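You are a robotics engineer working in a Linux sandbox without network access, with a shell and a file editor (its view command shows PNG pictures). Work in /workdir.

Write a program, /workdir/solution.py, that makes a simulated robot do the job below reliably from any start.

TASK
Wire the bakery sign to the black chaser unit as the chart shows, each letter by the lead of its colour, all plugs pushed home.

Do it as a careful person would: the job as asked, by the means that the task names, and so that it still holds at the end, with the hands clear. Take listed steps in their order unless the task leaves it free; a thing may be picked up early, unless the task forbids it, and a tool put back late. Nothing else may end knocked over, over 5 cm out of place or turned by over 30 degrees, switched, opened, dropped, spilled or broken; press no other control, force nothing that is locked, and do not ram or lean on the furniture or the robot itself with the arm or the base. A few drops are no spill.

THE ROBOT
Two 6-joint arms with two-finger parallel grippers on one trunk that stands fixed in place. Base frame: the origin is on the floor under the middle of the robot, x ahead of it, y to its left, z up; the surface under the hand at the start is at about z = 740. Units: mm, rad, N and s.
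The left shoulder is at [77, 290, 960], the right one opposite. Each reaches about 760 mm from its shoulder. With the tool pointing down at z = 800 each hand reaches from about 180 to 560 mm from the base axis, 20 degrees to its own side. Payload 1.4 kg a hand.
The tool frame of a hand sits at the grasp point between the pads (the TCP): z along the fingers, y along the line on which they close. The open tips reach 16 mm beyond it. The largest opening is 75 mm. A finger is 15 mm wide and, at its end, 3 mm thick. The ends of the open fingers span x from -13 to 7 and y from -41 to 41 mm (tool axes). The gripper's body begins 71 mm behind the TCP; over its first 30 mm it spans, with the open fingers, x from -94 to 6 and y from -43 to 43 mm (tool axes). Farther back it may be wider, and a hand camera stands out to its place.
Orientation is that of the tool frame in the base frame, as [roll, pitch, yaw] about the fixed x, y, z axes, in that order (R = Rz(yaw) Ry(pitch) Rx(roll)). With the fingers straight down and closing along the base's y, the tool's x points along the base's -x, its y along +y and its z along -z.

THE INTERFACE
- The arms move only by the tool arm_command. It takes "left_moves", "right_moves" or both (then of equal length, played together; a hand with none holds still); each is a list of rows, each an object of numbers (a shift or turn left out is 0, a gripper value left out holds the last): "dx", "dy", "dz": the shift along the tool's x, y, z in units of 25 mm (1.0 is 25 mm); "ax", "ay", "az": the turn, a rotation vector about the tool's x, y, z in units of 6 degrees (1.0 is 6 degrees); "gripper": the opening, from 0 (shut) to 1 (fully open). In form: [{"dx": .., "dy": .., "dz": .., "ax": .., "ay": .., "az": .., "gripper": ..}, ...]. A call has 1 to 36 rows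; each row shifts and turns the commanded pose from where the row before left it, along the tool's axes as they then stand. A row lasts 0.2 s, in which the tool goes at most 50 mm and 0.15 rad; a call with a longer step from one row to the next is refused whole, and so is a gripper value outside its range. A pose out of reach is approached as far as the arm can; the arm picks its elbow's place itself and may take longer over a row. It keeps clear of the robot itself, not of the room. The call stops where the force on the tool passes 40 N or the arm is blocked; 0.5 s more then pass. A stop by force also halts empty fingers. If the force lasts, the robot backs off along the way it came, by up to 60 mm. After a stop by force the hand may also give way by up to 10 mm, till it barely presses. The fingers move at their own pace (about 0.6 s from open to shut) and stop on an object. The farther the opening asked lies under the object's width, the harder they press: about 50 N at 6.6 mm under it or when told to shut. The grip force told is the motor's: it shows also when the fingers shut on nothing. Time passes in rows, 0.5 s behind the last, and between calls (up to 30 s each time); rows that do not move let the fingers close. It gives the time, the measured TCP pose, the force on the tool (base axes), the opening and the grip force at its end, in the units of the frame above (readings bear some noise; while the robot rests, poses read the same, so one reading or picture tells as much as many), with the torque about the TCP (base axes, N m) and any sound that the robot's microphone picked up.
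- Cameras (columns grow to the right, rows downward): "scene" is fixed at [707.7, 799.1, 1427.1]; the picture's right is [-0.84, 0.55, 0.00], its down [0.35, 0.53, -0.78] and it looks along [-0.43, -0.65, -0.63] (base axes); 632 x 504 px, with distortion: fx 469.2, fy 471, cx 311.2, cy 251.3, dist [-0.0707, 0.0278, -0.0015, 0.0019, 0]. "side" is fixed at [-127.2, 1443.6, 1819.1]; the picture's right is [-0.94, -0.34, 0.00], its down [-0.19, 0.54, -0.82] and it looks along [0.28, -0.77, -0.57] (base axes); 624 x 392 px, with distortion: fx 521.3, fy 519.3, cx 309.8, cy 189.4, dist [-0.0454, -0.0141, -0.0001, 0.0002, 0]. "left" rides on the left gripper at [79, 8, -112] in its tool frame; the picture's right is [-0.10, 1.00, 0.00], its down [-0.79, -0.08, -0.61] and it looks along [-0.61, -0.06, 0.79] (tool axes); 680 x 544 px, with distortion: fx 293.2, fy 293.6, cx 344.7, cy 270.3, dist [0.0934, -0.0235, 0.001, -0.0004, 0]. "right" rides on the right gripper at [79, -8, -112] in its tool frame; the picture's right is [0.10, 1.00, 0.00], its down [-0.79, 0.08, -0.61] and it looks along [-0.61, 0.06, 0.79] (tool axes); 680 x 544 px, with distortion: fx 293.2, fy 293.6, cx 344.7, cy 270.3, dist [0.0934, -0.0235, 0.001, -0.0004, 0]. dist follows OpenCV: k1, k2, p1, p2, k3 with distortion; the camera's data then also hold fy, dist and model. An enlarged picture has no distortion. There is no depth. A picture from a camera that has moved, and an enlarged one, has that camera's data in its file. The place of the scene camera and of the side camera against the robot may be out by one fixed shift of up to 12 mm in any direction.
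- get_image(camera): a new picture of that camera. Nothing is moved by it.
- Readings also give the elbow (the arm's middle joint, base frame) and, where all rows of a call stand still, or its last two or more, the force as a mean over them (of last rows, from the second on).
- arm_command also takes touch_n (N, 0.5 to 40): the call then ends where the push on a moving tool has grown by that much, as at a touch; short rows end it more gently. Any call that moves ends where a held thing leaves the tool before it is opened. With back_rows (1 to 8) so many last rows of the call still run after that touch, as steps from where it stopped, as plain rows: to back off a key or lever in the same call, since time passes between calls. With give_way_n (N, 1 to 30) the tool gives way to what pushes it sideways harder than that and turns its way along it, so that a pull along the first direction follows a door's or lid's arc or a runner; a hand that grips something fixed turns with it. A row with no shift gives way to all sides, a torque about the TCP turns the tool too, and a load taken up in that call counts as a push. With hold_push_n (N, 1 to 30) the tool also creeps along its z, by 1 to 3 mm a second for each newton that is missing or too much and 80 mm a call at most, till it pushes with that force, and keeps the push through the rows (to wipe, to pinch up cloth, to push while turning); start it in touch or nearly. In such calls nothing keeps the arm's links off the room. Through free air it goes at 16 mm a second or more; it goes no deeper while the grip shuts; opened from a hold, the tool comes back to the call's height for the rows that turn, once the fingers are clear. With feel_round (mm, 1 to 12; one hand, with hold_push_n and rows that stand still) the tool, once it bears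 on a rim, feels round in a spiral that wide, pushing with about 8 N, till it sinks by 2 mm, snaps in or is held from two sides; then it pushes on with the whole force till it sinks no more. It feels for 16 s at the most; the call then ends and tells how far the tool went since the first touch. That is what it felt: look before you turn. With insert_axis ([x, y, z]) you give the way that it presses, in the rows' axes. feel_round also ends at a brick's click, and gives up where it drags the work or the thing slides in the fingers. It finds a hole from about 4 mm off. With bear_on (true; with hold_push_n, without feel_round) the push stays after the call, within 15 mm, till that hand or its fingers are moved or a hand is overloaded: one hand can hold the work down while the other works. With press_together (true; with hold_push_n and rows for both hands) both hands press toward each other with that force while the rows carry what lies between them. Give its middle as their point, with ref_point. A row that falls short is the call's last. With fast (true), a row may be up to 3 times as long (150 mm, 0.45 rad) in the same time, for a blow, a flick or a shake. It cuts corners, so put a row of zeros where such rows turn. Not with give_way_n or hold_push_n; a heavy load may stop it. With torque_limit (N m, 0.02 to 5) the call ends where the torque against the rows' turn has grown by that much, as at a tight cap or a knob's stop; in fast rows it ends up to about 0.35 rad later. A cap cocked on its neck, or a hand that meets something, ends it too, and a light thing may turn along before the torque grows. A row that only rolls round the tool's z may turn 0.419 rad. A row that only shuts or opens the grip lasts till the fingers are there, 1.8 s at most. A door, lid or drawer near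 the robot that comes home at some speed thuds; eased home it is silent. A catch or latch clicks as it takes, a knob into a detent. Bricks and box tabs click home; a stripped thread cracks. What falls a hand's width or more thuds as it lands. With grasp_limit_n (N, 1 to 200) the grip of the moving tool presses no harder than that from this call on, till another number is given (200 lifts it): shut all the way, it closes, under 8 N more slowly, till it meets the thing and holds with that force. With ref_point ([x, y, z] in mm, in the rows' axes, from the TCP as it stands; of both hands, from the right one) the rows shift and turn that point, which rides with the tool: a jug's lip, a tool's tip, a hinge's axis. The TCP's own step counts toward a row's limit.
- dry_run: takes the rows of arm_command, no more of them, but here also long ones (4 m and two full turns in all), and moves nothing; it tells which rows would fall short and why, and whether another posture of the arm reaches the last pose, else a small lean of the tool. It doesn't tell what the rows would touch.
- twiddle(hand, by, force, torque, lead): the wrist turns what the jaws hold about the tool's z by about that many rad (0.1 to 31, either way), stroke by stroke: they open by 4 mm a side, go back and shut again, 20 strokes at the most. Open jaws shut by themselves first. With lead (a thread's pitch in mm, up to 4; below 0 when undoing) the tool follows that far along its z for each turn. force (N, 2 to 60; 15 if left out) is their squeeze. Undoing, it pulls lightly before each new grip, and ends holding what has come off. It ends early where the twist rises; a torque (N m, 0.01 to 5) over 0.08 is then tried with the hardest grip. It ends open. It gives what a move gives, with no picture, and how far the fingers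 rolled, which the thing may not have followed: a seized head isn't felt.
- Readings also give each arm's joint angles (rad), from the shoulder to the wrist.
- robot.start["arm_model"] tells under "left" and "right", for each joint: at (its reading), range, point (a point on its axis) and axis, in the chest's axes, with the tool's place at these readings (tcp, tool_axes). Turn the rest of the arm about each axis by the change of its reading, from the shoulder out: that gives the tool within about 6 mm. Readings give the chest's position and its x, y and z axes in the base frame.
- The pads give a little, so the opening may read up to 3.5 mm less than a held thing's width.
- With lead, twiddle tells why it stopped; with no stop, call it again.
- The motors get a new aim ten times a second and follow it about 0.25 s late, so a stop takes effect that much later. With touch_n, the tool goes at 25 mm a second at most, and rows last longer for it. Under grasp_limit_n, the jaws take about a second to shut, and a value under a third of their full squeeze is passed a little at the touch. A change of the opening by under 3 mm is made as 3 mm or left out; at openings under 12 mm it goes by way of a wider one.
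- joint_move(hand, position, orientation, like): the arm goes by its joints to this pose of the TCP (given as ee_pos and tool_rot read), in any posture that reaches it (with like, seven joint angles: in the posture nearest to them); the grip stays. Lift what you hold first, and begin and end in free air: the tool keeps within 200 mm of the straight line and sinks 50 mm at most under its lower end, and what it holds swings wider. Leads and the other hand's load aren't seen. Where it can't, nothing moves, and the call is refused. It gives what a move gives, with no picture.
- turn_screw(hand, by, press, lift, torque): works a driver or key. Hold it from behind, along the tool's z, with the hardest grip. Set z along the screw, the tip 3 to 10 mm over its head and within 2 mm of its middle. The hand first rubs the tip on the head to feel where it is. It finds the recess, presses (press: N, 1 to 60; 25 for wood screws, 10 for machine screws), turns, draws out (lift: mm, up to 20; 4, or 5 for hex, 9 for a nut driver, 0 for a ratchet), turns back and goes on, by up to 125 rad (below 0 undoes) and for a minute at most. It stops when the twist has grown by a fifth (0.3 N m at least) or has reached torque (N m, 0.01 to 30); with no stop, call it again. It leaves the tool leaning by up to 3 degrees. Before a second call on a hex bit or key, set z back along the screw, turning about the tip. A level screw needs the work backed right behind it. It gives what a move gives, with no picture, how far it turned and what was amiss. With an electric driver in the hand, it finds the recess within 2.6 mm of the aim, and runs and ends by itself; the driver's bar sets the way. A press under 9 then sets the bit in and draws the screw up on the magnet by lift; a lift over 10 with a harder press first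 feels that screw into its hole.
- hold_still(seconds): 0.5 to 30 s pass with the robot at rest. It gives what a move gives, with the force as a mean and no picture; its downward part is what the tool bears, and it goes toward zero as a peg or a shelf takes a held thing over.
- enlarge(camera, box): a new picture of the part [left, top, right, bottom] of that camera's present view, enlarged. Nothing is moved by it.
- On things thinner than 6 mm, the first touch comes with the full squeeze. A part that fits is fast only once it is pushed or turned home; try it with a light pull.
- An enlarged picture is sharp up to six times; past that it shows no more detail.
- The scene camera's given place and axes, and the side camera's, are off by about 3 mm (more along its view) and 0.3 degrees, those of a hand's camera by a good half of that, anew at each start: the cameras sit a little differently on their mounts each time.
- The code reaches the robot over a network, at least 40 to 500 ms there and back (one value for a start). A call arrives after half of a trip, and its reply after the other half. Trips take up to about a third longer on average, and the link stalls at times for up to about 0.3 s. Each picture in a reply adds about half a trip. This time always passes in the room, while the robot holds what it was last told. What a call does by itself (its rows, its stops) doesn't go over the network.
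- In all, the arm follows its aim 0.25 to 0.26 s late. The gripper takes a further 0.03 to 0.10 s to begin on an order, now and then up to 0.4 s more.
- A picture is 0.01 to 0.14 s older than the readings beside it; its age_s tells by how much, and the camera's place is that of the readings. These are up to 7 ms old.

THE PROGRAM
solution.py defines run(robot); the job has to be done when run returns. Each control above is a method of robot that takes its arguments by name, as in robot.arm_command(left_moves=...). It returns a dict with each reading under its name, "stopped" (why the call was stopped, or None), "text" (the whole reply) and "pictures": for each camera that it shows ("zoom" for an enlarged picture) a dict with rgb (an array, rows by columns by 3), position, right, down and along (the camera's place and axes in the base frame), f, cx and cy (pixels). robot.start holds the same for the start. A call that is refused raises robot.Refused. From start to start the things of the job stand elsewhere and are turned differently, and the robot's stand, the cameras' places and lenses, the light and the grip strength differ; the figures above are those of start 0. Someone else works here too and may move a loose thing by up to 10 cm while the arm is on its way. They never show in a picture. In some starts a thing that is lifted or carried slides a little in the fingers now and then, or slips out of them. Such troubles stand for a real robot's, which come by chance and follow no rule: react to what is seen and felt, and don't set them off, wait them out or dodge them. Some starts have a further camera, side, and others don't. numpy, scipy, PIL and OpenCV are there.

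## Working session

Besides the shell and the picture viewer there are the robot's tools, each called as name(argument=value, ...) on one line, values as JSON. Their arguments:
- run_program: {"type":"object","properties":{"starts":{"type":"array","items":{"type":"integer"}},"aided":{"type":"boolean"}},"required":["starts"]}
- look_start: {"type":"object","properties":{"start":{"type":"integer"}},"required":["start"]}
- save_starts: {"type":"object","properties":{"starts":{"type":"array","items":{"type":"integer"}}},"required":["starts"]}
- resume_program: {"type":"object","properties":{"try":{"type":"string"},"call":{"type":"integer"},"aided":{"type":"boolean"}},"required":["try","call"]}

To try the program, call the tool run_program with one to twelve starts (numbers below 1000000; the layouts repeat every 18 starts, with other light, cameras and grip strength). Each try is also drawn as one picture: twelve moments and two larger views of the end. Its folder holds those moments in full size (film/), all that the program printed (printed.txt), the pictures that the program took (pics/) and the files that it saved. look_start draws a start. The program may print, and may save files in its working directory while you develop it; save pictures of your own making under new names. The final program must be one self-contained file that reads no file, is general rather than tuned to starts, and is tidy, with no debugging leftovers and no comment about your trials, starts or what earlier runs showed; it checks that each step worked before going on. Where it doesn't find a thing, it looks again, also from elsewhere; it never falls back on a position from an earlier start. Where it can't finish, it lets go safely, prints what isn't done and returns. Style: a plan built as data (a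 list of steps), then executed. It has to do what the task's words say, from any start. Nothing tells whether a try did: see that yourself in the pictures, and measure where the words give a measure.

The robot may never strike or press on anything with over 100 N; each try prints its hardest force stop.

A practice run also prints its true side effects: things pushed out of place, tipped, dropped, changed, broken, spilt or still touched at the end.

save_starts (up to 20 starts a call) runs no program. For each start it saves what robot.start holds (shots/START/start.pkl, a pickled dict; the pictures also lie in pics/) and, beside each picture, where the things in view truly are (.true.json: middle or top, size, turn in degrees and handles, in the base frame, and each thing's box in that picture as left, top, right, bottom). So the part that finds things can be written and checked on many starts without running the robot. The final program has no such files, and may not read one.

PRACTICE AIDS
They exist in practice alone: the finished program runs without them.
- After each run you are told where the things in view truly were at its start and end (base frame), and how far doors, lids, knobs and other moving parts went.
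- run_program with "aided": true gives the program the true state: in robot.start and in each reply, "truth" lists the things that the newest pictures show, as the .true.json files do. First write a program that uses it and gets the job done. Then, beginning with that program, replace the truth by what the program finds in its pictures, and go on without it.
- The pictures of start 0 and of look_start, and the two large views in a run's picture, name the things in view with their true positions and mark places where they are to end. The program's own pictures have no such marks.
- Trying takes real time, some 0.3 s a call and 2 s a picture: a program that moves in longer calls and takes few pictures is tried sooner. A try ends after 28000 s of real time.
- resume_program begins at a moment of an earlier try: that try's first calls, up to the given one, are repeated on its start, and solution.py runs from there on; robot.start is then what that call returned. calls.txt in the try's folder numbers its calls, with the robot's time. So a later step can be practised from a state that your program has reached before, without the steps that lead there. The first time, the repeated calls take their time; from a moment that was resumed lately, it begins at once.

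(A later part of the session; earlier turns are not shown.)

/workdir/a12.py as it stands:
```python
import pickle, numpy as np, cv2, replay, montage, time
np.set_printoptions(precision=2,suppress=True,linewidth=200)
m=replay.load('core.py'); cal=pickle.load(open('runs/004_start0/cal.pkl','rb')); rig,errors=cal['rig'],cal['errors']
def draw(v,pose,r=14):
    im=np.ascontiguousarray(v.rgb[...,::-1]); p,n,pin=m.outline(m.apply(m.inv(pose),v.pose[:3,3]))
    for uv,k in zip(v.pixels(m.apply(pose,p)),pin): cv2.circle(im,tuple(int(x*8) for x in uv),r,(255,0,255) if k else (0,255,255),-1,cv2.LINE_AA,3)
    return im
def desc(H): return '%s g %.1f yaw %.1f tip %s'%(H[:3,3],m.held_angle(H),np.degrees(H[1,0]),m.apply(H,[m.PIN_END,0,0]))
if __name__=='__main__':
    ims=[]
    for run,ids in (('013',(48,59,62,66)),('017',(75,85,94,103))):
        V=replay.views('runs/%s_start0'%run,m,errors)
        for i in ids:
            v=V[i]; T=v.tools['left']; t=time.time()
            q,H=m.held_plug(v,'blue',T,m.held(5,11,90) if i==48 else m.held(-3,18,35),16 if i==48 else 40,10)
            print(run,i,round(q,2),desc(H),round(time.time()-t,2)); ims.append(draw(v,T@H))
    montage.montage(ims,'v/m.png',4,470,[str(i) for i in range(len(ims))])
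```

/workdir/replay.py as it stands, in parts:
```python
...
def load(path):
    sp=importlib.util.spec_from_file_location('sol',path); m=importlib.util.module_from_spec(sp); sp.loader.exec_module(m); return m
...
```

```bash
cd /workdir && cat src/60_job.py
```

```text
# ---------------------------------------------------------------- handling the leads

OPENING = 30.0
WALL = FIXTURES[0, 1, 0]
PIVOT_SITE = 112.0
PIVOT_REST = 22.0
TAKES = {"chaser": [(-1, tilt) for tilt in (-10, -5, 0, 5)], "sign": [(1, tilt) for tilt in (22, 26, 30, 18)]}
ANY_TAKE = [(way, tilt) for tilt in (15, 25, 5, 35, -10, 45) for way in (1, -1)]


class Hands(Cell):
    """Moves the hands about the rig, and finds, takes and sets down plugs."""

    def __init__(self, robot):
        super().__init__(robot)
        self.plugged = {}
        self.sides = {}
        self.litter = np.zeros((0, 3))
        self.hold = None

    @property
    def floor(self):
        return self.rig[2, 3] - CHASER_TOP

    def local(self, points):
        return apply(inv(self.rig), points)

    def boxes(self):
        """The fixtures and the plugs that are in, in the rig's frame."""
        plugs = [CHASER_SOCKETS[k] + [(-8, -8, 0), (8, 8, 37)] if end == "chaser" else
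                 SIGN_SOCKETS[k] + [(-37, -8, -8), (0, 8, 8)] for end, k in self.plugged]
        return list(FIXTURES) + plugs

    def fits(self, arm, pose, width=13, push=(0, 0, 0), gap=1.5):
        joints = posture(arm, pose, push)
        return joints is not None and clearance(arm, joints, pose, self.rig, self.boxes(), width) > gap

    def bearing(self, arm, point):
        """The yaw at which an arm reaches straight out to a point of the rig."""
        return heading(self.rig[:3, :3].T @ (apply(self.rig, point) - arm.base))

    def nearest_first(self, point):
        return sorted(self.arms.values(), key=lambda arm: np.linalg.norm(point - arm.base))

    def raised(self, arm, pose, height):
        """The pose lifted to a height over the rig, leant outward as far as the reach calls for."""
        lifted = moved(pose, Z * max(0.0, self.rig[2, 3] + height - pose[2, 3]))
        across = unit(np.cross(lifted[:3, 3] - arm.base, Z))
        for lean in list(range(0, 73, 6)) + [-6, -12, -18]:
            leant = about(lifted[:3, 3], across * np.radians(lean)) @ lifted
            if posture(arm, leant) is not None:
                return leant
        raise Trouble("the %s arm can't lift its hand there" % arm.name)

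    def aloft(self, arm, point, tilt=20):
        """A pose over a point of the rig, with the hand reaching straight out."""
        return self.raised(arm, self.at_rig(point, self.bearing(arm, point), tilt), -99)

    def travel(self, arm, target, height=CRUISE, **options):
        """Up, across and down to a pose."""
        first, last = self.raised(arm, arm.pose, height), self.raised(arm, target, height)
        joints = (posture(arm, first) + posture(arm, last)) / 2
        middle = frame((first[:3, 3] + last[:3, 3]) / 2, arm.chain(joints)[0][:3, :3])
        vias = [middle] if apart(first, last)[1] > 60 and posture(arm, middle) is not None else []
        self.go(arm, first, *vias, last, target, **options)

    def rest(self, arm):
        if apart(arm.pose, arm.home)[0] > 20:
            self.travel(arm, arm.home, step=45, grip=75)

    def make_way(self, arm):
        for other in self.arms.values():
            if other is not arm:
                self.rest(other)

    # ------------------------------------------------------------ finding a plug

    def survey(self, arm, pose, colour):
        """The loose plugs of a colour that a hand's camera shows from a pose, as (score, pose)."""
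        if apart(arm.pose, pose)[0] > 20:
            self.make_way(arm)
            self.travel(arm, pose, step=45, grip=75)
        view = self.look(arm)
        self.sight(view)
        eye = self.local(view.pose[:3, 3])
        litter = clutter(view, self.floor + 2)
        self.litter = litter[~hidden_by(self.local(litter), eye, FIXTURES + [[-3], [3]])]
        found = lying_plugs(view, colour, self.floor + BODY[2])
        log('survey', arm.name, colour, [('%.2f' % s, pd(self, p)) for s, p in found if s > .5], truth_rig(self, colour))  #dev
        return [(score, plug) for score, plug in found
                if score > 0.6 and not hidden_by(self.local(plug[:3, 3]), eye, self.boxes())]

    def lookout(self, arm, x, y):
        point = np.array([x, y, 150])
        return self.raised(arm, self.at_rig(point, self.bearing(arm, point) / 3), 0)

    def room_at(self, plug):
        """How far the nearest cable keeps from a plug's place."""
        points = apply(inv(plug), self.litter)[:, :2]
        return min(np.hypot(points[:, 0] - np.clip(points[:, 0], -25, 20), points[:, 1]), default=99.0)

    def close_look(self, arm, colour, plug):
        """A lying plug's pose from an enlarged picture, or None if it isn't there."""
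        view = self.look_at(arm, plug, 22)
        tinted = tint(view, colour)
        score, pose = match_lying(view, tinted, plug[:3, 3], heading(plug[:3, 0]) + np.arange(-24, 25, 8), 16)
        quality, pose = fit_plug(view, tinted, pose, np.array([0.01, 0.03, 0.1, 3, 3, 0.3]))
        log('close look %.2f q %.2f' % (score, quality), pd(self, pose), 'moved', pose[:3, 3] - plug[:3, 3])  #dev
        return lying(pose[:3, 3], heading(pose[:3, 0])) if score > 0.7 else None

    # ------------------------------------------------------------ taking a plug and setting it down

    def grasp(self, plug, way, tilt, rise=1.0):
        """The hand's pose for a lying plug, with the pin toward the camera (way -1) or away from it (way 1)."""
        pose = hand_pose(plug[:3, 3], heading(way * plug[:3, 0]), tilt)
        pose[2, 3] = self.floor + rise - (FINGER @ pose[2, :3]).min()
        ahead = 13.0 if way > 0 else (5.5 - apply(inv(pose), plug[:3, 3])[0]) / np.cos(np.radians(tilt))
        return moved(pose, -ahead * plug[:3, 0])

    def can_take(self, arm, plug, way, tilt):
        pose = self.grasp(plug, way, tilt)
        return self.fits(arm, pose, OPENING) and posture(arm, moved(pose, Z * 30)) is not None

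    def pick(self, arm, colour, plug, way, tilt):
        """Takes a lying plug and lifts it a little."""
        self.make_way(arm)
        self.travel(arm, moved(self.grasp(plug, way, tilt), Z * 30), step=35, grip=OPENING)
        plug = self.close_look(arm, colour, plug)
        if plug is None:
            raise Trouble("the %s plug is not where it was" % colour)
        for rise in (1.0, 4.5):
            pose = self.grasp(plug, way, tilt, rise)
            self.go(arm, moved(pose, Z * 12), step=10)
            self.go(arm, moved(pose, Z * 2), step=6)
            self.settle(arm, pose, within=1.2, degrees=2, tries=2)
            self.grip(arm, 0, grasp_limit_n=12)
            log('shut', arm.width, 'off', arm.pose[:3, 3] - pose[:3, 3])  #dev
            if 11 < arm.width < 14:
                break
            self.grip(arm, OPENING)
        else:
            raise Trouble("the fingers did not close on the %s plug" % colour)
        self.grip(arm, 0, grasp_limit_n=200)
        self.hold = as_held(inv(arm.pose) @ plug)
        self.go(arm, moved(pose, Z * 25), step=12)
        self.check_grip(arm)

    def check_grip(self, arm):
        if not 10.5 < arm.width < 14:
            self.hold = None
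            raise Trouble("the plug has left the fingers")

    def measure(self, arm, colour, least, most):
        """Finds the held plug, at an angle from least to most, in an enlarged picture. Gives the match's score."""
        self.check_grip(arm)
        view = self.look_at(arm, arm.pose @ self.hold, 18)
        score, hold = held_plug(view, colour, arm.pose, self.hold, np.arange(least, most + 1, 5), 9)
        log('in hand %.2f' % score, hd(hold), 'tip', apply(hold, X * PIN_END), 'guess', hd(self.hold))  #dev
        if score > 0.55:
            self.hold = hold
        return score

    def let_go(self, arm):
        self.grip(arm, 24)
        self.hold = None
        self.go(arm, moved(arm.pose, Z * 45), step=12)

    def set_down(self, arm, pose, height=60):
        """Carries the held plug to a pose of the hand, lowered till the plug or the fingers meet the bench, and lets go."""
        points = np.vstack([FINGER, apply(self.hold, np.vstack([CORNERS * BODY, X * PIN_END]))])
        pose = moved(pose, Z * (self.floor + 1 - apply(pose, points)[:, 2].min()))
        self.travel(arm, moved(pose, Z * 12), height, step=20)
        self.go(arm, pose, step=5)
        self.let_go(arm)


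class Job(Hands):
    """Plugs the leads in."""

    # ------------------------------------------------------------ turning a plug in the fingers

    def pivot_path(self, arm, hold, tilt):
        """Poses that roll the plug against the chaser's wall until the fingers meet that wall at a tilt."""
        length = np.linalg.norm((apply(hold, X * PIN_END) - PAD)[[0, 2]])
        first = np.clip(held_angle(hold) - 55, tilt, 32)
        poses = []
        for share in np.linspace(0, 1, 5):
            slope = np.radians(np.interp(share, (0, 1), (min(90 - held_angle(hold) + first, 60), 78)))
            height = np.interp(share, (0, 1), (5 - CHASER_TOP, 3 - length)) + length * np.sin(slope)
            point = [WALL + 2 + length * np.cos(slope), PIVOT_SITE * arm.side, height]
            poses.append(self.at_rig(point, 0, np.interp(share, (0, 1), (first, tilt))) @ frame(-PAD))
        return poses

    def pivot_tilt(self, arm, k):
        """The least tilt at the wall after which an arm can bring a plug to a chaser's socket, or None."""
        for tilt in (0, 5, 10, 15):
            path = self.pivot_path(arm, held(5.5, 12, 80), tilt)
            if posture(arm, path[0]) is not None and posture(arm, moved(path[-1], 12 * self.rig[:3, 0])) is not None:
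                if all(self.approach(arm, "chaser", k, held(-4, 20, tilt + PIVOT_REST + off)) is not None for off in (-3, 3)):
                    return tilt
        return None

    def pivot(self, arm, colour, k):
        """Turns the held plug until its pin points nearly along the fingers."""
        forward, tilt = self.rig[:3, 0], self.pivot_tilt(arm, k)
        x, y, _ = self.local(arm.pose[:3, 3])
        start = moved(self.pivot_path(arm, self.hold, tilt)[0], 25 * forward + 15 * Z)
        self.go(arm, self.raised(arm, arm.pose, CRUISE), self.aloft(arm, np.array([min(x, 30), y, 250])), step=25)
        self.check_grip(arm)
        self.go(arm, self.raised(arm, start, 70), start, step=20)
        self.measure(arm, colour, 50, 120)
        for _ in range(2):
            path = self.pivot_path(arm, self.hold, tilt)
            self.go(arm, moved(path[0], 12 * forward), step=10)
            self.go(arm, moved(path[0], 2 * forward), step=5)
            for _ in range(2):
                self.grip(arm, 0, grasp_limit_n=1)
            self.go(arm, *path, step=3, swing=0.06, push=-np.outer([0.5, 1.5, 2, 2.5, 3], forward), point=PAD)
            log('pivoted', self.local(apply(arm.pose, PAD)), arm.width)  #dev
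            self.grip(arm, 0, grasp_limit_n=200)
            away = self.raised(arm, moved(path[-1], 28 * forward + 18 * Z), -99)
            self.go(arm, moved(path[-1], 12 * forward), away, step=8)
            self.hold = about(PAD, Y * np.radians(tilt + PIVOT_REST - held_angle(self.hold))) @ self.hold
            if self.measure(arm, colour, 0, 100) > 0.55 and held_angle(self.hold) < 45:
                if self.approach(arm, "chaser", k, self.hold) is not None:
                    return
        raise Trouble("the %s plug does not turn in the fingers" % colour)

    def lay_out(self, arm, k):
        """Lifts the lead till it hangs, and lays its free plug beside the lane of its socket."""
        y = CHASER_SOCKETS[k, 1]
        for aside in range(130, -1, -15):
            point = np.array([95, y + np.sign(y) * aside, 290])
            if posture(arm, self.at_rig(point, self.bearing(arm, point), 40)) is not None:
                break
        top = self.aloft(arm, np.array([80, 130 * arm.side, 290]))
        self.go(arm, self.raised(arm, arm.pose, CRUISE), top, step=25)
        self.go(arm, self.aloft(arm, point), step=20)
        self.check_grip(arm)
        over = self.approach(arm, "chaser", k, self.hold) @ frame(X * -65) @ inv(self.hold)
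        self.go(arm, self.aloft(arm, point - Z * 90), self.raised(arm, moved(over, 60 * self.rig[:3, 0]), -99), step=14)

    # ------------------------------------------------------------ plugging in

    def socket(self, end, k, spin=0.0):
        """A socket's mouth, with x pointing in; spin is the hand's yaw over the chaser and its roll at the sign."""
        if end == "chaser":
            return self.rig @ frame(CHASER_SOCKETS[k], turn(Z * np.radians(spin)) @ np.array([-Z, Y, X]).T)
        return self.rig @ frame(SIGN_SOCKETS[k], turn(X * np.radians(spin)))

    def spin_for(self, arm, end, k, hold):
        """The spin of a way into a socket that the arm can manage with this hold, or None."""
        if end == "chaser":
            spins = self.bearing(arm, CHASER_SOCKETS[k]) + np.array([0, -15, 15, -30, 30, -45, -60]) * arm.side
        else:
            spins = np.array([0, -12, -24, 12]) * arm.side
        for spin in spins:
            mouth = self.socket(end, k, spin)
            home, outside = (mouth @ frame(X * -gap) @ inv(hold) for gap in (BODY[0], PIN_END + 20))
            if self.fits(arm, home, push=mouth[:3, 0] * SHOVES[end][3][0], gap=0.5) and self.fits(arm, outside):
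                return spin
        return None

    def approach(self, arm, end, k, hold):
        spin = self.spin_for(arm, end, k, hold)
        return None if spin is None else self.socket(end, k, spin)

    def insert(self, arm, end, k):
        """Feels for the socket with the pin and pushes the plug home. Tells whether it got there."""
        spin = self.spin_for(arm, end, k, self.hold)
        if spin is None:
            raise Trouble("the %s arm has no way to %s socket %d" % (arm.name, end, k + 1))
        pin = Pin(self, arm, self.socket(end, k, spin))
        self.travel(arm, pin.at(-20), height=60 if end == "chaser" else 30, step=20)
        self.sight(self.look(arm))
        self.look_at(arm, pin.mouth @ frame(X * -25), 20)  #dev
        pin.mouth = self.socket(end, k, spin)
        log('insert', arm.name, end, k + 1, 'spin %.0f' % spin)  #dev
        if pin.seek(SHOVES[end]):
            return True
        pin.back_off()
        return False

    # ------------------------------------------------------------ one end of a lead

    def option(self, end, k, plug):
        """An arm and a way of taking a lying plug from which it can be brought to a socket, or None."""
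        for arm in self.nearest_first(plug[:3, 3]):
            for way, tilt in TAKES[end]:
                if not self.can_take(arm, plug, way, tilt):
                    continue
                if end == "chaser":
                    if self.pivot_tilt(arm, k) is not None:
                        return arm, way, tilt
                    break
                if self.spin_for(arm, end, k, as_held(inv(self.grasp(plug, way, tilt)) @ plug)) is not None:
                    return arm, way, tilt
        return None

    def lookouts(self, end, colour, k):
        """Where to look for a lead's loose plug, the likeliest first."""
        y = CHASER_SOCKETS[k, 1]
        if end == "chaser":
            arms = sorted(self.arms.values(), key=lambda arm: arm.name != self.sides.get(colour))
            yield from ((arm, arm.home) for arm in arms)
            places = [(30, 0), (60, 300), (60, -300), (-30, 200), (-30, -200)]
        else:
            places = [(50, y + np.sign(y) * 110), (40, y - np.sign(y) * 90), (-10, y + np.sign(y) * 220), (-30, y)]
        for x, y in places:
            arm = self.nearest_first(apply(self.rig, [x, y, 0]))[0]
            yield arm, self.lookout(arm, x, y)

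    def find(self, end, colour, k):
        """The loose plugs of a lead, from the first lookout that shows one well."""
        doubtful = []
        for arm, pose in self.lookouts(end, colour, k):
            found = self.survey(arm, pose, colour)
            if end == "sign":
                found = [(s, plug) for s, plug in found if np.linalg.norm(self.local(plug[:3, 3]) - CHASER_SOCKETS[k]) < 320]
            if found and found[0][0] > 0.8:
                return [plug for score, plug in found if score > 0.8]
            doubtful += found
        if not doubtful:
            raise Trouble("no loose %s plug is to be seen" % colour)
        return [max(doubtful, key=lambda match: match[0])[1]]

    def shift(self, end, colour, k, plugs):
        """Moves a plug that can't be taken for its socket as it lies to a free place where it can."""
        takes = [(arm, plug, way, tilt) for plug in plugs for way, tilt in ANY_TAKE
                 for arm in self.nearest_first(plug[:3, 3]) if self.can_take(arm, plug, way, tilt)]
        if not takes:
            raise Trouble("the %s plug lies where no hand can take it" % colour)
        here = self.local(takes[0][1][:3, 3])
        targets = []
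        for x in (20, 60, 90, 115):
            for y in range(-340, 341, 34):
                place = np.array([x, y, BODY[2] - CHASER_TOP])
                reach = place - CHASER_SOCKETS[k]
                if (abs(y) < 190 and x < 90) or (end == "sign" and not 130 < np.linalg.norm(reach) < 250):
                    continue
                for off in (0, -30, 30, -60, 60):
                    direction = 180 + off if end == "chaser" else heading(reach) / 2 + off
                    target = self.rig @ lying(place, direction)
                    cost = np.linalg.norm(place - here) / 10 + abs(off) / 3 - 2 * min(self.room_at(target), 28)
                    targets.append((cost, target))
        for _, target in sorted(targets, key=lambda each: each[0])[:120]:
            take = next((t for t in takes[:6] if self.can_take(t[0], target, *t[2:])), None)
            if take and self.option(end, k, target):
                arm, plug, way, tilt = take
                log('shift', arm.name, way, tilt, 'to', pd(self, target))  #dev
                self.pick(arm, colour, plug, way, tilt)
                self.set_down(arm, self.grasp(target, way, tilt))
                return
        raise Trouble("there is no place to which the %s plug can be moved" % colour)

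    def plug_in(self, end, colour, k):
        """One go at a socket: finds a plug, takes it and puts it in, or moves it to where it can be taken."""
        plugs = self.find(end, colour, k)
        options = [(plug, self.option(end, k, plug)) for plug in plugs]
        plug, option = next(((plug, option) for plug, option in options if option), (None, None))
        if option is None:
            self.shift(end, colour, k, plugs)
            return
        arm, way, tilt = option
        log('take', arm.name, way, tilt)  #dev
        self.pick(arm, colour, plug, way, tilt)
        if end == "chaser":
            self.pivot(arm, colour, k)
            self.lay_out(arm, k)
        for attempt in range(3):
            angle = held_angle(self.hold)
            if end == "chaser" or attempt or self.measure(arm, colour, angle, angle) < 0.55:
                self.measure(arm, colour, angle - 15, angle + 15)
            if self.insert(arm, end, k):
                self.let_go(arm)
                self.plugged[end, k] = colour
                return
            self.go(arm, moved(arm.pose, self.rig[:3, :3] @ ([60, 0, 0] if end == "chaser" else [-20, 0, 0])), step=12)
        raise Trouble("the %s plug does not go into %s socket %d" % (colour, end, k + 1))
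```

```bash
cd /workdir && cat dev.py ew.py cp.py replay.py a14.py
```

```text
# ---- development only
import pickle, time as _time, traceback as _tb
np.set_printoptions(precision=1, suppress=True, linewidth=200)
_LOG = []
RESUME = None
def log(*a):
    _LOG.append('%4d ' % len(REC.calls) + ' '.join(('%.2f' % x if isinstance(x, float) else str(x)) for x in a))
def _pack(r):
    r = dict(r)
    if r.get('pictures'): r['pictures'] = {c: dict(p, rgb=None, png=cv2.imencode('.png', p['rgb'])[1]) for c, p in r['pictures'].items()}
    return r
def _unpack(r):
    r = dict(r)
    if r.get('pictures'): r['pictures'] = {c: dict(p, rgb=cv2.imdecode(p['png'], 1)) for c, p in r['pictures'].items()}
    return r
class Recorder:
    def __init__(s, robot):
        s._r = robot; s.start = robot.start; s.Refused = robot.Refused; s.calls = []; s.old = []; s.time = 0
        if RESUME:
            d = pickle.load(open('/workdir/runs/%s/rec.pkl' % RESUME[0], 'rb')); s.start = d['start']; s.old = d['calls'][:RESUME[1]]
        s.truth = s.start.get('truth')
    def __getattr__(s, name):
        def call(**k):
            if len(s.calls) < len(s.old):
                n, k, r = s.old[len(s.calls)]
                assert n == name, 'replay diverged at %d: %s, not %s' % (len(s.calls) + 1, name, n)
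                s.calls.append((n, k, r)); r = _unpack(r)
            else:
                r = getattr(s._r, name)(**k)
                s.calls.append((name, k, _pack(r)))
            if r.get('truth') and r.get('pictures'): s.truth = r['truth']
            if 'time' in r: s.time = r['time']
            if r.get('stopped'): log('   [stopped: %s]' % r['stopped'])
            for line in r.get('text', '').split('\n'):
                if 'time' in r and line.split(':')[0] not in ('time', 'chest position', 'chest axes', 'stopped') and not line.startswith(('left_', 'right_', 'hardest press', 'stops so far', 'stopped in')) and 'joints allow' not in line: log('   [%s]' % line[:300])
            return r
        return call
    def save(s):
        pickle.dump(dict(start=s.start, calls=s.calls), open('rec.pkl', 'wb'))
        open('log.txt', 'w').write('\n'.join(_LOG) + '\n')
def wrap(fn):
    def run(robot):
        rec = Recorder(robot); globals()['REC'] = rec
        try: fn(rec)
        except Exception:
            log(_tb.format_exc()); print(_tb.format_exc()[-600:])
        finally: rec.save()
    return run
def true_plugs(colour):
    return sorted([t for t in REC.truth if t['name'] == colour + ' barrel plug'], key=lambda t: t['centre'][0])
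def box_round(view, point, mm):
    uv = view.pixels(point); half = max(57, mm * view.lens[0, 0] / np.linalg.norm(point - view.pose[:3, 3]))
    return [uv[0] - half, uv[1] - half * .8, uv[0] + half, uv[1] + half * .8]
def zoom(c, arm, point, mm):
    v = View(REC.start['pictures'][arm.name]); v.pose = arm.pose @ arm.eye @ arm.seat
    b = np.clip(box_round(v, np.array(point, float), mm), 0, [679, 543, 679, 543])
    return c.look(arm, b)
def aim(arm, eye, at, up=Z):
    """tool pose whose camera is at eye and looks at a point (12 degrees above the fingertips in the picture)"""
    z = unit(np.array(at, float) - eye); x = unit(np.cross(up, z)); y = np.cross(z, x)
    return frame(eye, np.array([x, y, z]).T) @ frame((0, 0, 0), turn(X * -0.35)) @ inv(arm.eye)
def st(arm, tag=''):
    p = arm.pose; e = Rotation.from_matrix(p[:3, :3] @ np.diag([-1., 1, -1])).as_euler('ZYX', degrees=True)
    log(tag, arm.name, p[:3, 3], e * [1, -1, 1], 'F', arm.force, 'w', arm.width)
def hd(H): return 'c %s g %.1f' % (H[:3, 3], held_angle(H))
def pd(c, P): Q = inv(c.rig) @ P; return 'rig %s h %.0f' % (Q[:3, 3], heading(Q[:3, 0]))
def truth_rig(c, colour):
    return [np.round(apply(inv(c.rig), t['centre'])) for t in true_plugs(colour)] if REC.truth else None
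def begin(robot):
    c = Job(robot)
    for a in c.arms.values(): c.park(a)
    first = c.find_rig()
    for a in [first] + [a for a in c.arms.values() if a is not first]:
        c.tour(a); c.park(a)
    return c, c.arms['left'], c.arms['right']

def tr(c, colour):
    c.robot.get_image(camera='scene')
    return ['%s %s' % (np.round(c.local(t['centre'])), t.get('turn_deg', t.get('turn', ''))) for t in true_plugs(colour)]
def tt(c, colour, cam='scene'):
    c.robot.get_image(camera=cam)
    log('   truth', [(t['centre'], t['tilt'], t['yaw']) for t in true_plugs(colour)])
STATS = []
def verdict(c):
    seen = {}
    def take():
        for col in COLOURS:
            for t in true_plugs(col): seen[col, tuple(np.round(np.array(t['centre']) / 6))] = t
    c.robot.get_image(camera='scene'); take()
    for a in c.arms.values():
        c.make_way(a); c.travel(a, c.raised(a, c.at_rig([50, 60 * a.side, 170], 0, 10), 0), step=45); c.look(a); take()
    c.make_way(None)
    ups = np.array([t['centre'] for t in seen.values() if t['tilt'] < 15 and 784 < t['centre'][2] < 798])
    rig = c.rig.copy()
    if len(ups):
        q = c.local(ups); rig = moved(rig, rig[:3, :3] @ [q[:, 0].mean(), np.mean((q[:, 1]) % 40 - 20), 0])
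        if len(ups) > 2: rig = about(ups.mean(0), Z * -np.polyfit(q[:, 1], q[:, 0], 1)[0]) @ rig
    out, good = [], 0
    for letter, col, o in c.chart:
        ps = [apply(inv(rig), t['centre']) for (cc, _), t in seen.items() if cc == col]
        ch = [p[2] + rig[2, 3] - 788 for p in ps if np.hypot(*(p - CHASER_SOCKETS[o])[:2]) < 5 and p[2] > 0]
        sg = [160.5 - p[0] for p in ps if np.hypot(*(p - SIGN_SOCKETS[letter])[1:]) < 6 and p[0] > 140]
        out.append('%s %s/%s' % (col[0], '%.0f' % ch[0] if ch else 'X', '%.1f' % sg[0] if sg else 'X'))
        good += bool(ch and ch[0] < 1.2) + bool(sg and sg[0] < 1.8)
    print('VERDICT %d/12' % good, ' '.join(out)); log('VERDICT %d/12' % good, ' '.join(out))
def whole(robot):
    c = Wiring(robot)
    c.learn_rig(); c.read_chart(); c.spot_leads()
    try:
        for end, colour, k in c.lead_steps():
            log('=====', end, colour, k + 1, 't=%.0f' % REC.time); STATS.append(' %s%s:' % (colour[0], end[0].upper()))
            if end == 'sign' and ('chaser', k) not in c.plugged: continue
            try: c.wire(end, colour, k)
            except Trouble as t: print('FAILED', end, colour, t); log('FAILED', t)
        c.withdraw()
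    finally: print(''.join(STATS)); log(''.join(STATS))
    verdict(c)
run = wrap(whole)
"""cp.py cols width RUN:call,call-call ... -> v/m.png"""
import pickle,cv2,sys,glob,montage
ims=[];tags=[]
for spec in sys.argv[3:]:
    run,calls=spec.split(':'); a,b=run.split('_') if '_' in run else (run,'')
    d=pickle.load(open(glob.glob('runs/%s_start%s/rec.pkl'%(a,b or '*'))[0],'rb'))
    for c in calls.split(','):
        for i in range(int(c.split('-')[0]),int(c.split('-')[-1])+1):
            r=d['calls'][i-1][2]
            for cam,p in (r.get('pictures') or {}).items():
                ims.append(cv2.cvtColor(cv2.imdecode(p['png'],1),cv2.COLOR_RGB2BGR)); tags.append('%s:%d %s'%(run,i,cam))
montage.montage(ims,'v/m.png',int(sys.argv[1]),int(sys.argv[2]),tags)
import pickle, cv2, numpy as np, importlib.util, sys
class End(BaseException): pass
class Fake:
    class Refused(Exception): pass
    def __init__(s, folder, stop=None):
        d=pickle.load(open(folder+'/rec.pkl','rb')); s.start=d['start']; s.calls=d['calls']; s.i=0; s.stop=stop
    def __getattr__(s,name):
        def call(**k):
            if s.i>=len(s.calls) or (s.stop and s.i>=s.stop): raise End()
            n,kk,r=s.calls[s.i]; s.i+=1
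            if n!=name: print('replay diverged at',s.i,n,name); raise End()
            return unpack(r)
        return call
def unpack(r):
    r=dict(r)
    if r.get('pictures'): r['pictures']={c:dict(p,rgb=cv2.imdecode(p['png'],1)) for c,p in r['pictures'].items()}
    return r
def load(path):
    sp=importlib.util.spec_from_file_location('sol',path); m=importlib.util.module_from_spec(sp); sp.loader.exec_module(m); return m
def views(folder, m, errors=None):
    """All pictures of a run as Views with the arms' state, numbered by call."""
    f=Fake(folder); arms={n:m.Arm(n,f.start) for n in m.SIDE}; out={}
    if errors:
        for n in arms: arms[n].errors=errors[n]
    for i,(n,k,r) in enumerate(f.calls):
        if 'left_ee_pos' in r:
            for a in arms.values(): a.read(r)
        if r.get('pictures') and k.get('camera') in arms:
            r=unpack(r); v=m.View(list(r['pictures'].values())[0]); a=arms[k['camera']]
            v.arm,v.parts=a,a.error_motions(a.joints); v.pose=a.camera(v)[0]; v.truth=r.get('truth'); v.tools={n:b.pose for n,b in arms.items()}; v.width=a.width; v.zoom=n=='enlarge'
            out[i+1]=v
    return out
def save(name,im): cv2.imwrite(name,np.clip(im,0,255).astype(np.uint8)[...,::-1] if im.ndim==3 else np.clip(im,0,255).astype(np.uint8))
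import pickle, numpy as np, cv2, replay, montage, time, json, sys
from a12 import m, draw
ims=[];tags=[]
for s in map(int,sys.argv[1:]):
    st=pickle.load(open('shots/%d/start.pkl'%s,'rb'))
    for name in m.SIDE:
        a=m.Arm(name,st); v=a.first; v.arm=a
        tr=json.load(open('shots/%d/pics/000_%s.true.json'%(s,name)))
        tr=tr if isinstance(tr,list) else tr.get('things',tr)
        im=np.ascontiguousarray(v.rgb[...,::-1]); out=[]
        for col in m.COLOURS:
            t=time.time(); f=m.lying_plugs(v,col,746.4)
            for sc,p in f:
                if sc>0.3:
                    out.append('%s %.2f (%.0f %.0f) %.0f'%(col,sc,p[0,3],p[1,3],m.heading(p[:3,0])))
                    uv=v.pixels(m.apply(p,[[0,0,0],[30,0,0]])).astype(int); cv2.arrowedLine(im,tuple(map(int,uv[0])),tuple(map(int,uv[1])),(255,0,255),1); cv2.putText(im,'%s %.2f'%(col[0],sc),tuple(map(int,uv[0]+8)),0,.4,(0,0,0),1)
        print(s,name,'; '.join(out))
        print('    true', '; '.join('%s (%.0f %.0f)'%(t['name'].split()[0],*t['centre'][:2]) for t in tr if 'plug' in t['name']))
        ims.append(im);tags.append('%d %s'%(s,name))
montage.montage(ims,'v/m.png',3,640,tags)
```

```bash
cd /workdir && nproc && python3 cp.py 3 660 029_0:40 029_1:38-41 029_2:38-41 && grep -h "=====" runs/029_start*/log.txt | head -40
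```

```text
2
  43 ===== chaser yellow 3 t=52
  67 ===== sign yellow 3 t=88
  67 ===== chaser blue 4 t=88
 107 ===== sign blue 4 t=153
 139 ===== chaser white 5 t=214
 196 ===== sign white 5 t=318
 226 ===== chaser red 2 t=368
 267 ===== sign red 2 t=438
 296 ===== chaser green 1 t=498
 337 ===== sign green 1 t=564
 367 ===== chaser orange 6 t=619
 416 ===== sign orange 6 t=695
  43 ===== chaser yellow 3 t=56
  97 ===== sign yellow 3 t=155
 124 ===== chaser blue 4 t=199
 200 ===== sign blue 4 t=346
 230 ===== chaser white 5 t=402
 274 ===== sign white 5 t=487
 304 ===== chaser red 2 t=541
 345 ===== sign red 2 t=614
 374 ===== chaser green 1 t=673
 447 ===== sign green 1 t=814
 478 ===== chaser orange 6 t=869
 543 ===== sign orange 6 t=994
  43 ===== chaser blue 4 t=56
  73 ===== sign blue 4 t=107
  73 ===== chaser yellow 3 t=107
 127 ===== sign yellow 3 t=200
 182 ===== chaser white 5 t=300
 225 ===== sign white 5 t=379
 244 ===== chaser red 2 t=426
 284 ===== sign red 2 t=492
 313 ===== chaser green 1 t=544
 365 ===== sign green 1 t=644
 404 ===== chaser orange 6 t=716
 458 ===== sign orange 6 t=809
```

View /workdir/v/m.png

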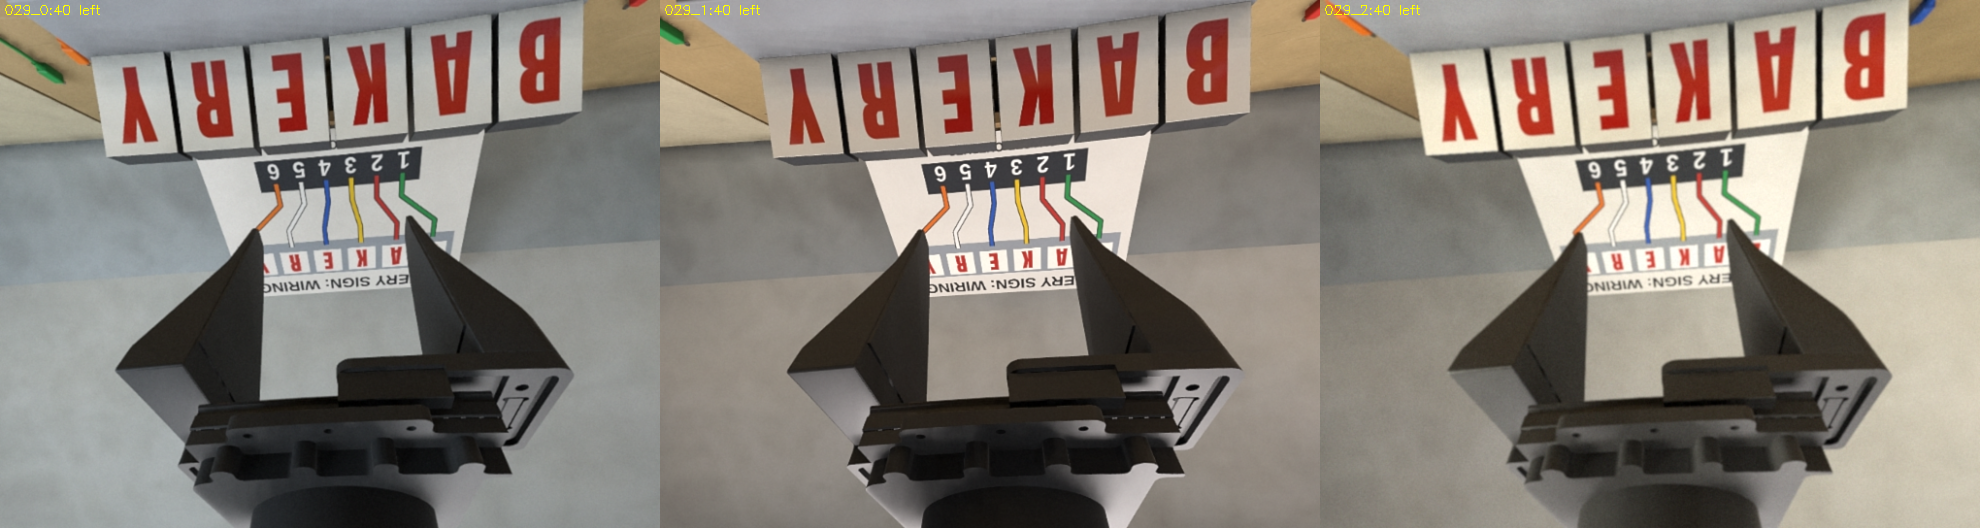

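```bash
cd /workdir && python3 cp.py 5 400 029_0:1-41
```

```text
(no output)
```

View /workdir/v/m.png

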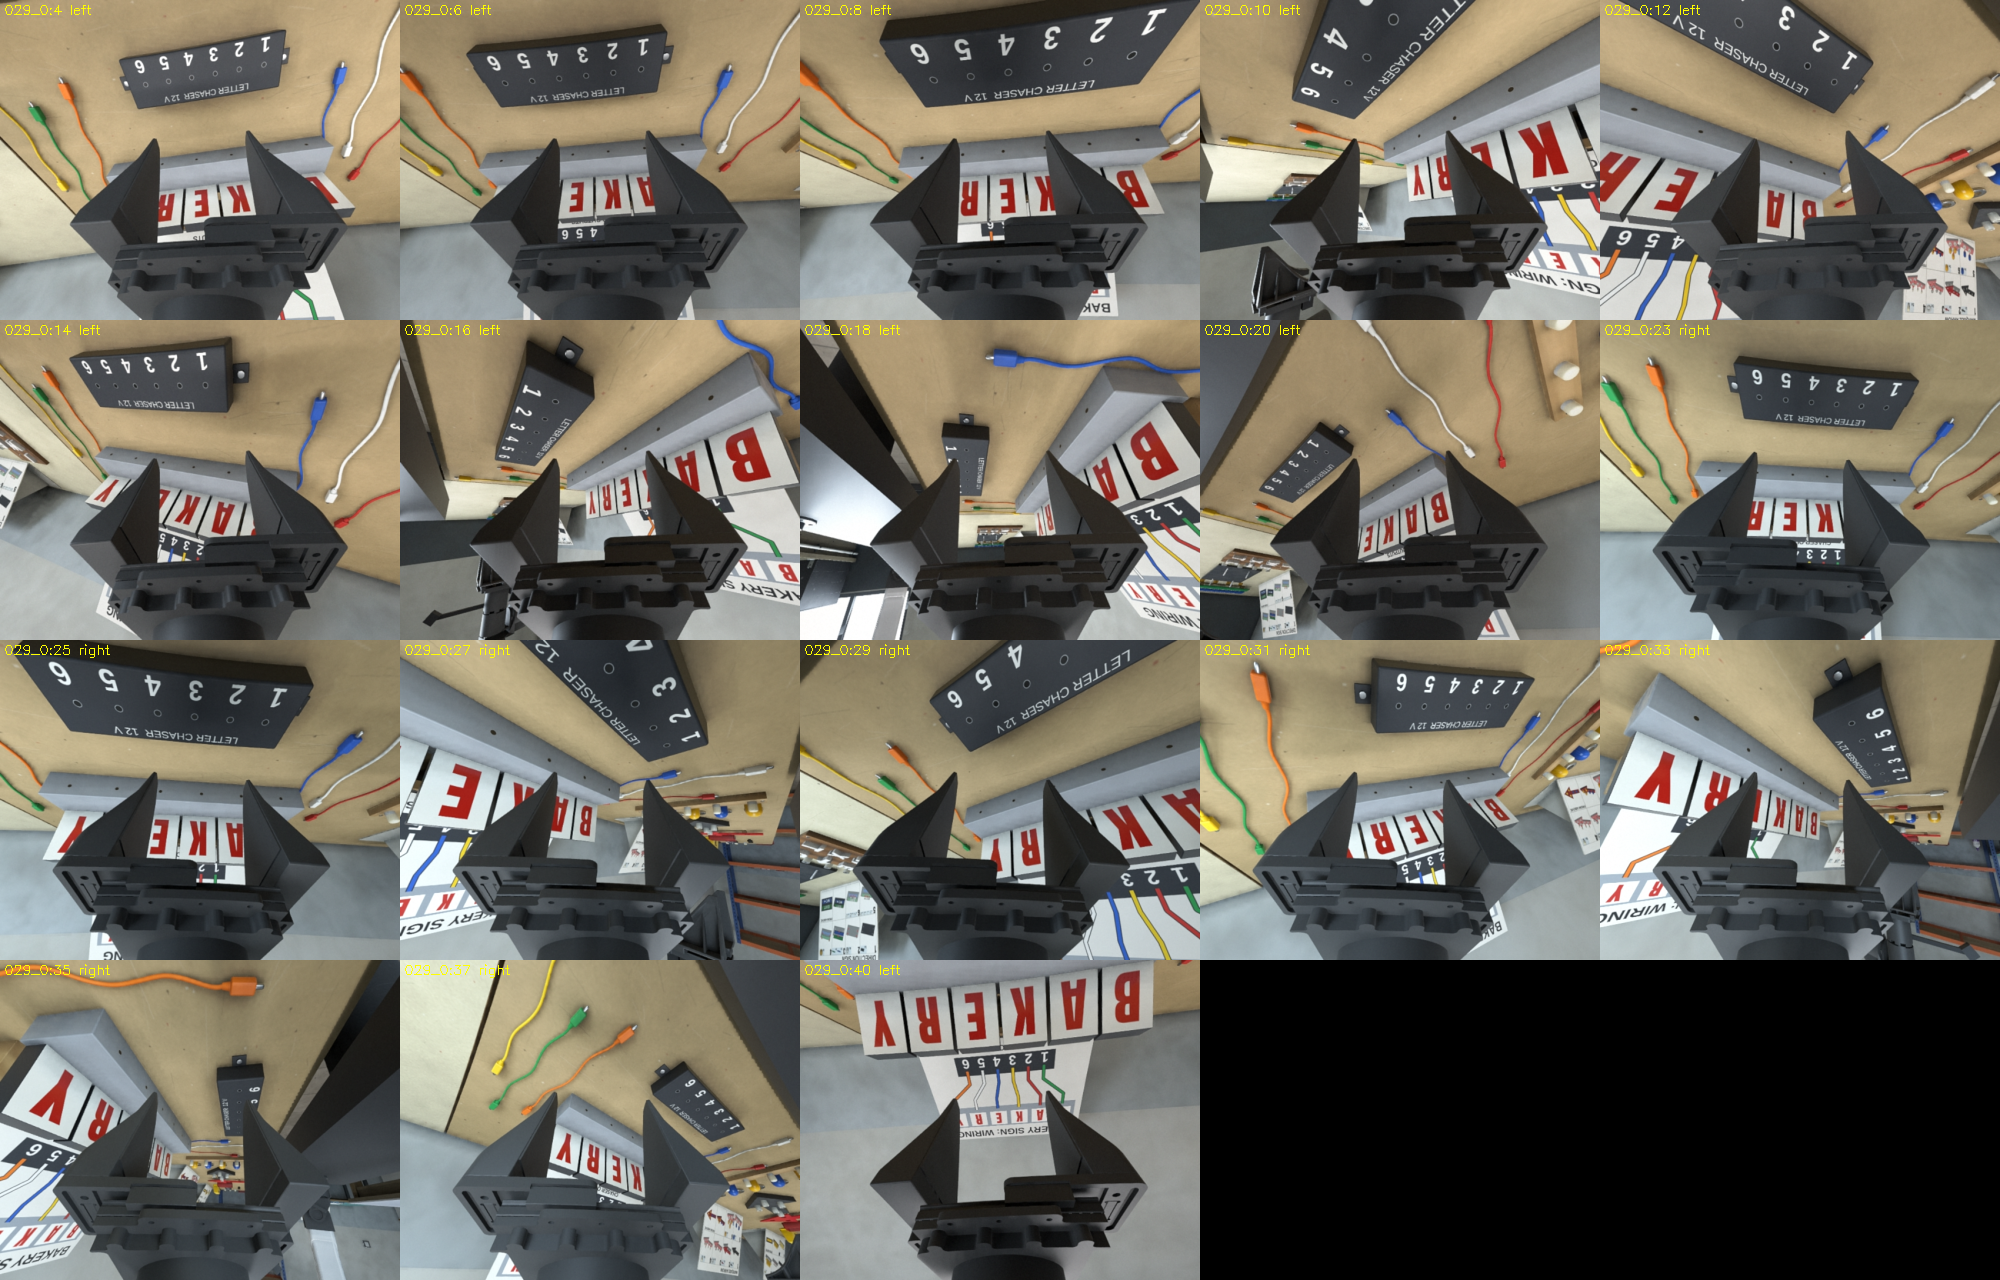

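```bash
cd /workdir && python3 - <<'E'
import json
for s in (0,2,7):
  for cam in ('scene','left'):
    tr=json.load(open('shots/%d/pics/000_%s.true.json'%(s,cam)))
    tr=tr if isinstance(tr,list) else tr.get('things',tr)
    for t in tr:
        if 'plug' not in t['name']: print(s,cam,t)
E
```

```text
0 scene {'name': 'green jumper lead', 'centre': [465.0, -312.0, 743.0], 'corners': [[595.0, -330.0, 746.0], [334.0, -293.0, 746.0], [334.0, -293.0, 746.0], [595.0, -330.0, 746.0]], 'top_z': 746.0, 'box': [109, 186, 207, 210]}
0 scene {'name': 'red jumper lead', 'centre': [444.0, 435.0, 743.0], 'corners': [[573.0, 404.0, 746.0], [316.0, 467.0, 746.0], [316.0, 467.0, 746.0], [573.0, 404.0, 746.0]], 'top_z': 746.0, 'box': [246, 376, 395, 424]}
0 scene {'name': 'yellow jumper lead', 'centre': [346.0, -350.0, 743.0], 'corners': [[478.0, -357.0, 746.0], [215.0, -342.0, 746.0], [215.0, -342.0, 746.0], [478.0, -357.0, 746.0]], 'top_z': 746.0, 'box': [150, 167, 238, 192]}
0 scene {'name': 'blue jumper lead', 'centre': [483.0, 293.0, 743.0], 'corners': [[615.0, 301.0, 746.0], [615.0, 301.0, 746.0], [351.0, 287.0, 746.0], [351.0, 287.0, 746.0]], 'top_z': 746.0, 'box': [197, 319, 320, 389]}
0 scene {'name': 'white jumper lead', 'centre': [355.0, 350.0, 743.0], 'corners': [[487.0, 355.0, 746.0], [487.0, 355.0, 746.0], [223.0, 346.0, 746.0], [223.0, 346.0, 746.0]], 'top_z': 746.0, 'box': [278, 312, 391, 377]}
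0 scene {'name': 'orange jumper lead', 'centre': [431.0, -240.0, 743.0], 'corners': [[561.0, -262.0, 746.0], [301.0, -216.0, 746.0], [301.0, -216.0, 746.0], [561.0, -262.0, 746.0]], 'top_z': 746.0, 'box': [129, 194, 229, 218]}
0 left {'name': 'green jumper lead', 'centre': [465.0, -312.0, 743.0], 'corners': [[595.0, -330.0, 746.0], [334.0, -293.0, 746.0], [334.0, -293.0, 746.0], [595.0, -330.0, 746.0]], 'top_z': 746.0, 'box': [-6, 260, 84, 365]}
0 left {'name': 'red jumper lead', 'centre': [444.0, 435.0, 743.0], 'corners': [[573.0, 404.0, 746.0], [316.0, 467.0, 746.0], [316.0, 467.0, 746.0], [573.0, 404.0, 746.0]], 'top_z': 746.0, 'box': [542, 82, 689, 295]}
0 left {'name': 'yellow jumper lead', 'centre': [346.0, -350.0, 743.0], 'corners': [[478.0, -357.0, 746.0], [215.0, -342.0, 746.0], [215.0, -342.0, 746.0], [478.0, -357.0, 746.0]], 'top_z': 746.0, 'box': [-6, 302, 6, 315]}
0 left {'name': 'blue jumper lead', 'centre': [483.0, 293.0, 743.0], 'corners': [[615.0, 301.0, 746.0], [615.0, 301.0, 746.0], [351.0, 287.0, 746.0], [351.0, 287.0, 746.0]], 'top_z': 746.0, 'box': [466, 156, 482, 247]}
0 left {'name': 'white jumper lead', 'centre': [355.0, 350.0, 743.0], 'corners': [[487.0, 355.0, 746.0], [487.0, 355.0, 746.0], [223.0, 346.0, 746.0], [223.0, 346.0, 746.0]], 'top_z': 746.0, 'box': [517, -10, 582, 249]}
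0 left {'name': 'orange jumper lead', 'centre': [431.0, -240.0, 743.0], 'corners': [[561.0, -262.0, 746.0], [301.0, -216.0, 746.0], [301.0, -216.0, 746.0], [561.0, -262.0, 746.0]], 'top_z': 746.0, 'box': [-3, 178, 111, 346]}
2 scene {'name': 'green jumper lead', 'centre': [597.0, -190.0, 743.0], 'corners': [[729.0, -193.0, 746.0], [729.0, -193.0, 746.0], [466.0, -186.0, 746.0], [466.0, -186.0, 746.0]], 'top_z': 746.0, 'box': [350, 347, 475, 385]}
2 scene {'name': 'red jumper lead', 'centre': [534.0, 500.0, 743.0], 'corners': [[666.0, 507.0, 746.0], [666.0, 507.0, 746.0], [402.0, 494.0, 746.0], [402.0, 494.0, 746.0]], 'top_z': 746.0, 'box': [232, 144, 322, 167]}
2 scene {'name': 'yellow jumper lead', 'centre': [485.0, -293.0, 743.0], 'corners': [[616.0, -309.0, 746.0], [354.0, -275.0, 746.0], [354.0, -275.0, 746.0], [616.0, -309.0, 746.0]], 'top_z': 746.0, 'box': [364, 417, 452, 438]}
2 scene {'name': 'blue jumper lead', 'centre': [572.0, 391.0, 743.0], 'corners': [[701.0, 417.0, 746.0], [701.0, 417.0, 746.0], [442.0, 367.0, 746.0], [442.0, 367.0, 746.0]], 'top_z': 746.0, 'box': [259, 169, 332, 195]}
2 scene {'name': 'white jumper lead', 'centre': [450.0, 461.0, 743.0], 'corners': [[566.0, 522.0, 747.0], [566.0, 522.0, 747.0], [326.0, 417.0, 746.0], [326.0, 417.0, 746.0]], 'top_z': 747.0, 'box': [208, 149, 287, 192]}
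2 scene {'name': 'orange jumper lead', 'centre': [484.0, -207.0, 743.0], 'corners': [[616.0, -213.0, 746.0], [352.0, -200.0, 746.0], [352.0, -200.0, 746.0], [616.0, -213.0, 746.0]], 'top_z': 746.0, 'box': [335, 372, 427, 400]}
2 left {'name': 'green jumper lead', 'centre': [597.0, -190.0, 743.0], 'corners': [[729.0, -193.0, 746.0], [729.0, -193.0, 746.0], [466.0, -186.0, 746.0], [466.0, -186.0, 746.0]], 'top_z': 746.0}
2 left {'name': 'red jumper lead', 'centre': [534.0, 500.0, 743.0], 'corners': [[666.0, 507.0, 746.0], [666.0, 507.0, 746.0], [402.0, 494.0, 746.0], [402.0, 494.0, 746.0]], 'top_z': 746.0, 'box': [352, 260, 366, 369]}
2 left {'name': 'yellow jumper lead', 'centre': [485.0, -293.0, 743.0], 'corners': [[616.0, -309.0, 746.0], [354.0, -275.0, 746.0], [354.0, -275.0, 746.0], [616.0, -309.0, 746.0]], 'top_z': 746.0}
2 left {'name': 'blue jumper lead', 'centre': [572.0, 391.0, 743.0], 'corners': [[701.0, 417.0, 746.0], [701.0, 417.0, 746.0], [442.0, 367.0, 746.0], [442.0, 367.0, 746.0]], 'top_z': 746.0, 'box': [275, 296, 321, 382]}
2 left {'name': 'white jumper lead', 'centre': [450.0, 461.0, 743.0], 'corners': [[566.0, 522.0, 747.0], [566.0, 522.0, 747.0], [326.0, 417.0, 746.0], [326.0, 417.0, 746.0]], 'top_z': 747.0, 'box': [290, 211, 374, 334]}
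2 left {'name': 'orange jumper lead', 'centre': [484.0, -207.0, 743.0], 'corners': [[616.0, -213.0, 746.0], [352.0, -200.0, 746.0], [352.0, -200.0, 746.0], [616.0, -213.0, 746.0]], 'top_z': 746.0}
7 scene {'name': 'green jumper lead', 'centre': [539.0, -375.0, 743.0], 'corners': [[669.0, -354.0, 746.0], [669.0, -354.0, 746.0], [409.0, -389.0, 746.0], [409.0, -389.0, 746.0]], 'top_z': 746.0, 'box': [272, 360, 411, 391]}
7 scene {'name': 'red jumper lead', 'centre': [410.0, 342.0, 743.0], 'corners': [[541.0, 331.0, 746.0], [278.0, 355.0, 746.0], [278.0, 355.0, 746.0], [541.0, 331.0, 746.0]], 'top_z': 746.0, 'box': [336, 162, 415, 183]}
7 scene {'name': 'yellow jumper lead', 'centre': [432.0, -449.0, 743.0], 'corners': [[563.0, -468.0, 746.0], [301.0, -429.0, 746.0], [301.0, -429.0, 746.0], [563.0, -468.0, 746.0]], 'top_z': 746.0, 'box': [210, 359, 333, 427]}
7 scene {'name': 'blue jumper lead', 'centre': [403.0, 233.0, 743.0], 'corners': [[535.0, 239.0, 746.0], [535.0, 239.0, 746.0], [271.0, 235.0, 746.0], [271.0, 235.0, 746.0]], 'top_z': 746.0, 'box': [320, 181, 394, 199]}
7 scene {'name': 'white jumper lead', 'centre': [495.0, 248.0, 743.0], 'corners': [[621.0, 207.0, 746.0], [370.0, 289.0, 746.0], [370.0, 289.0, 746.0], [621.0, 207.0, 746.0]], 'top_z': 746.0, 'box': [357, 178, 435, 211]}
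7 scene {'name': 'orange jumper lead', 'centre': [436.0, -361.0, 744.0], 'corners': [[564.0, -395.0, 747.0], [307.0, -335.0, 746.0], [307.0, -335.0, 746.0], [564.0, -395.0, 747.0]], 'top_z': 747.0, 'box': [237, 324, 348, 391]}
7 left {'name': 'green jumper lead', 'centre': [539.0, -375.0, 743.0], 'corners': [[669.0, -354.0, 746.0], [669.0, -354.0, 746.0], [409.0, -389.0, 746.0], [409.0, -389.0, 746.0]], 'top_z': 746.0}
7 left {'name': 'red jumper lead', 'centre': [410.0, 342.0, 743.0], 'corners': [[541.0, 331.0, 746.0], [278.0, 355.0, 746.0], [278.0, 355.0, 746.0], [541.0, 331.0, 746.0]], 'top_z': 746.0, 'box': [292, 120, 310, 306]}
7 left {'name': 'yellow jumper lead', 'centre': [432.0, -449.0, 743.0], 'corners': [[563.0, -468.0, 746.0], [301.0, -429.0, 746.0], [301.0, -429.0, 746.0], [563.0, -468.0, 746.0]], 'top_z': 746.0}
7 left {'name': 'blue jumper lead', 'centre': [403.0, 233.0, 743.0], 'corners': [[535.0, 239.0, 746.0], [535.0, 239.0, 746.0], [271.0, 235.0, 746.0], [271.0, 235.0, 746.0]], 'top_z': 746.0, 'box': [170, 116, 234, 281]}
7 left {'name': 'white jumper lead', 'centre': [495.0, 248.0, 743.0], 'corners': [[621.0, 207.0, 746.0], [370.0, 289.0, 746.0], [370.0, 289.0, 746.0], [621.0, 207.0, 746.0]], 'top_z': 746.0, 'box': [246, 209, 257, 263]}
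7 left {'name': 'orange jumper lead', 'centre': [436.0, -361.0, 744.0], 'corners': [[564.0, -395.0, 747.0], [307.0, -335.0, 746.0], [307.0, -335.0, 746.0], [564.0, -395.0, 747.0]], 'top_z': 747.0}
```

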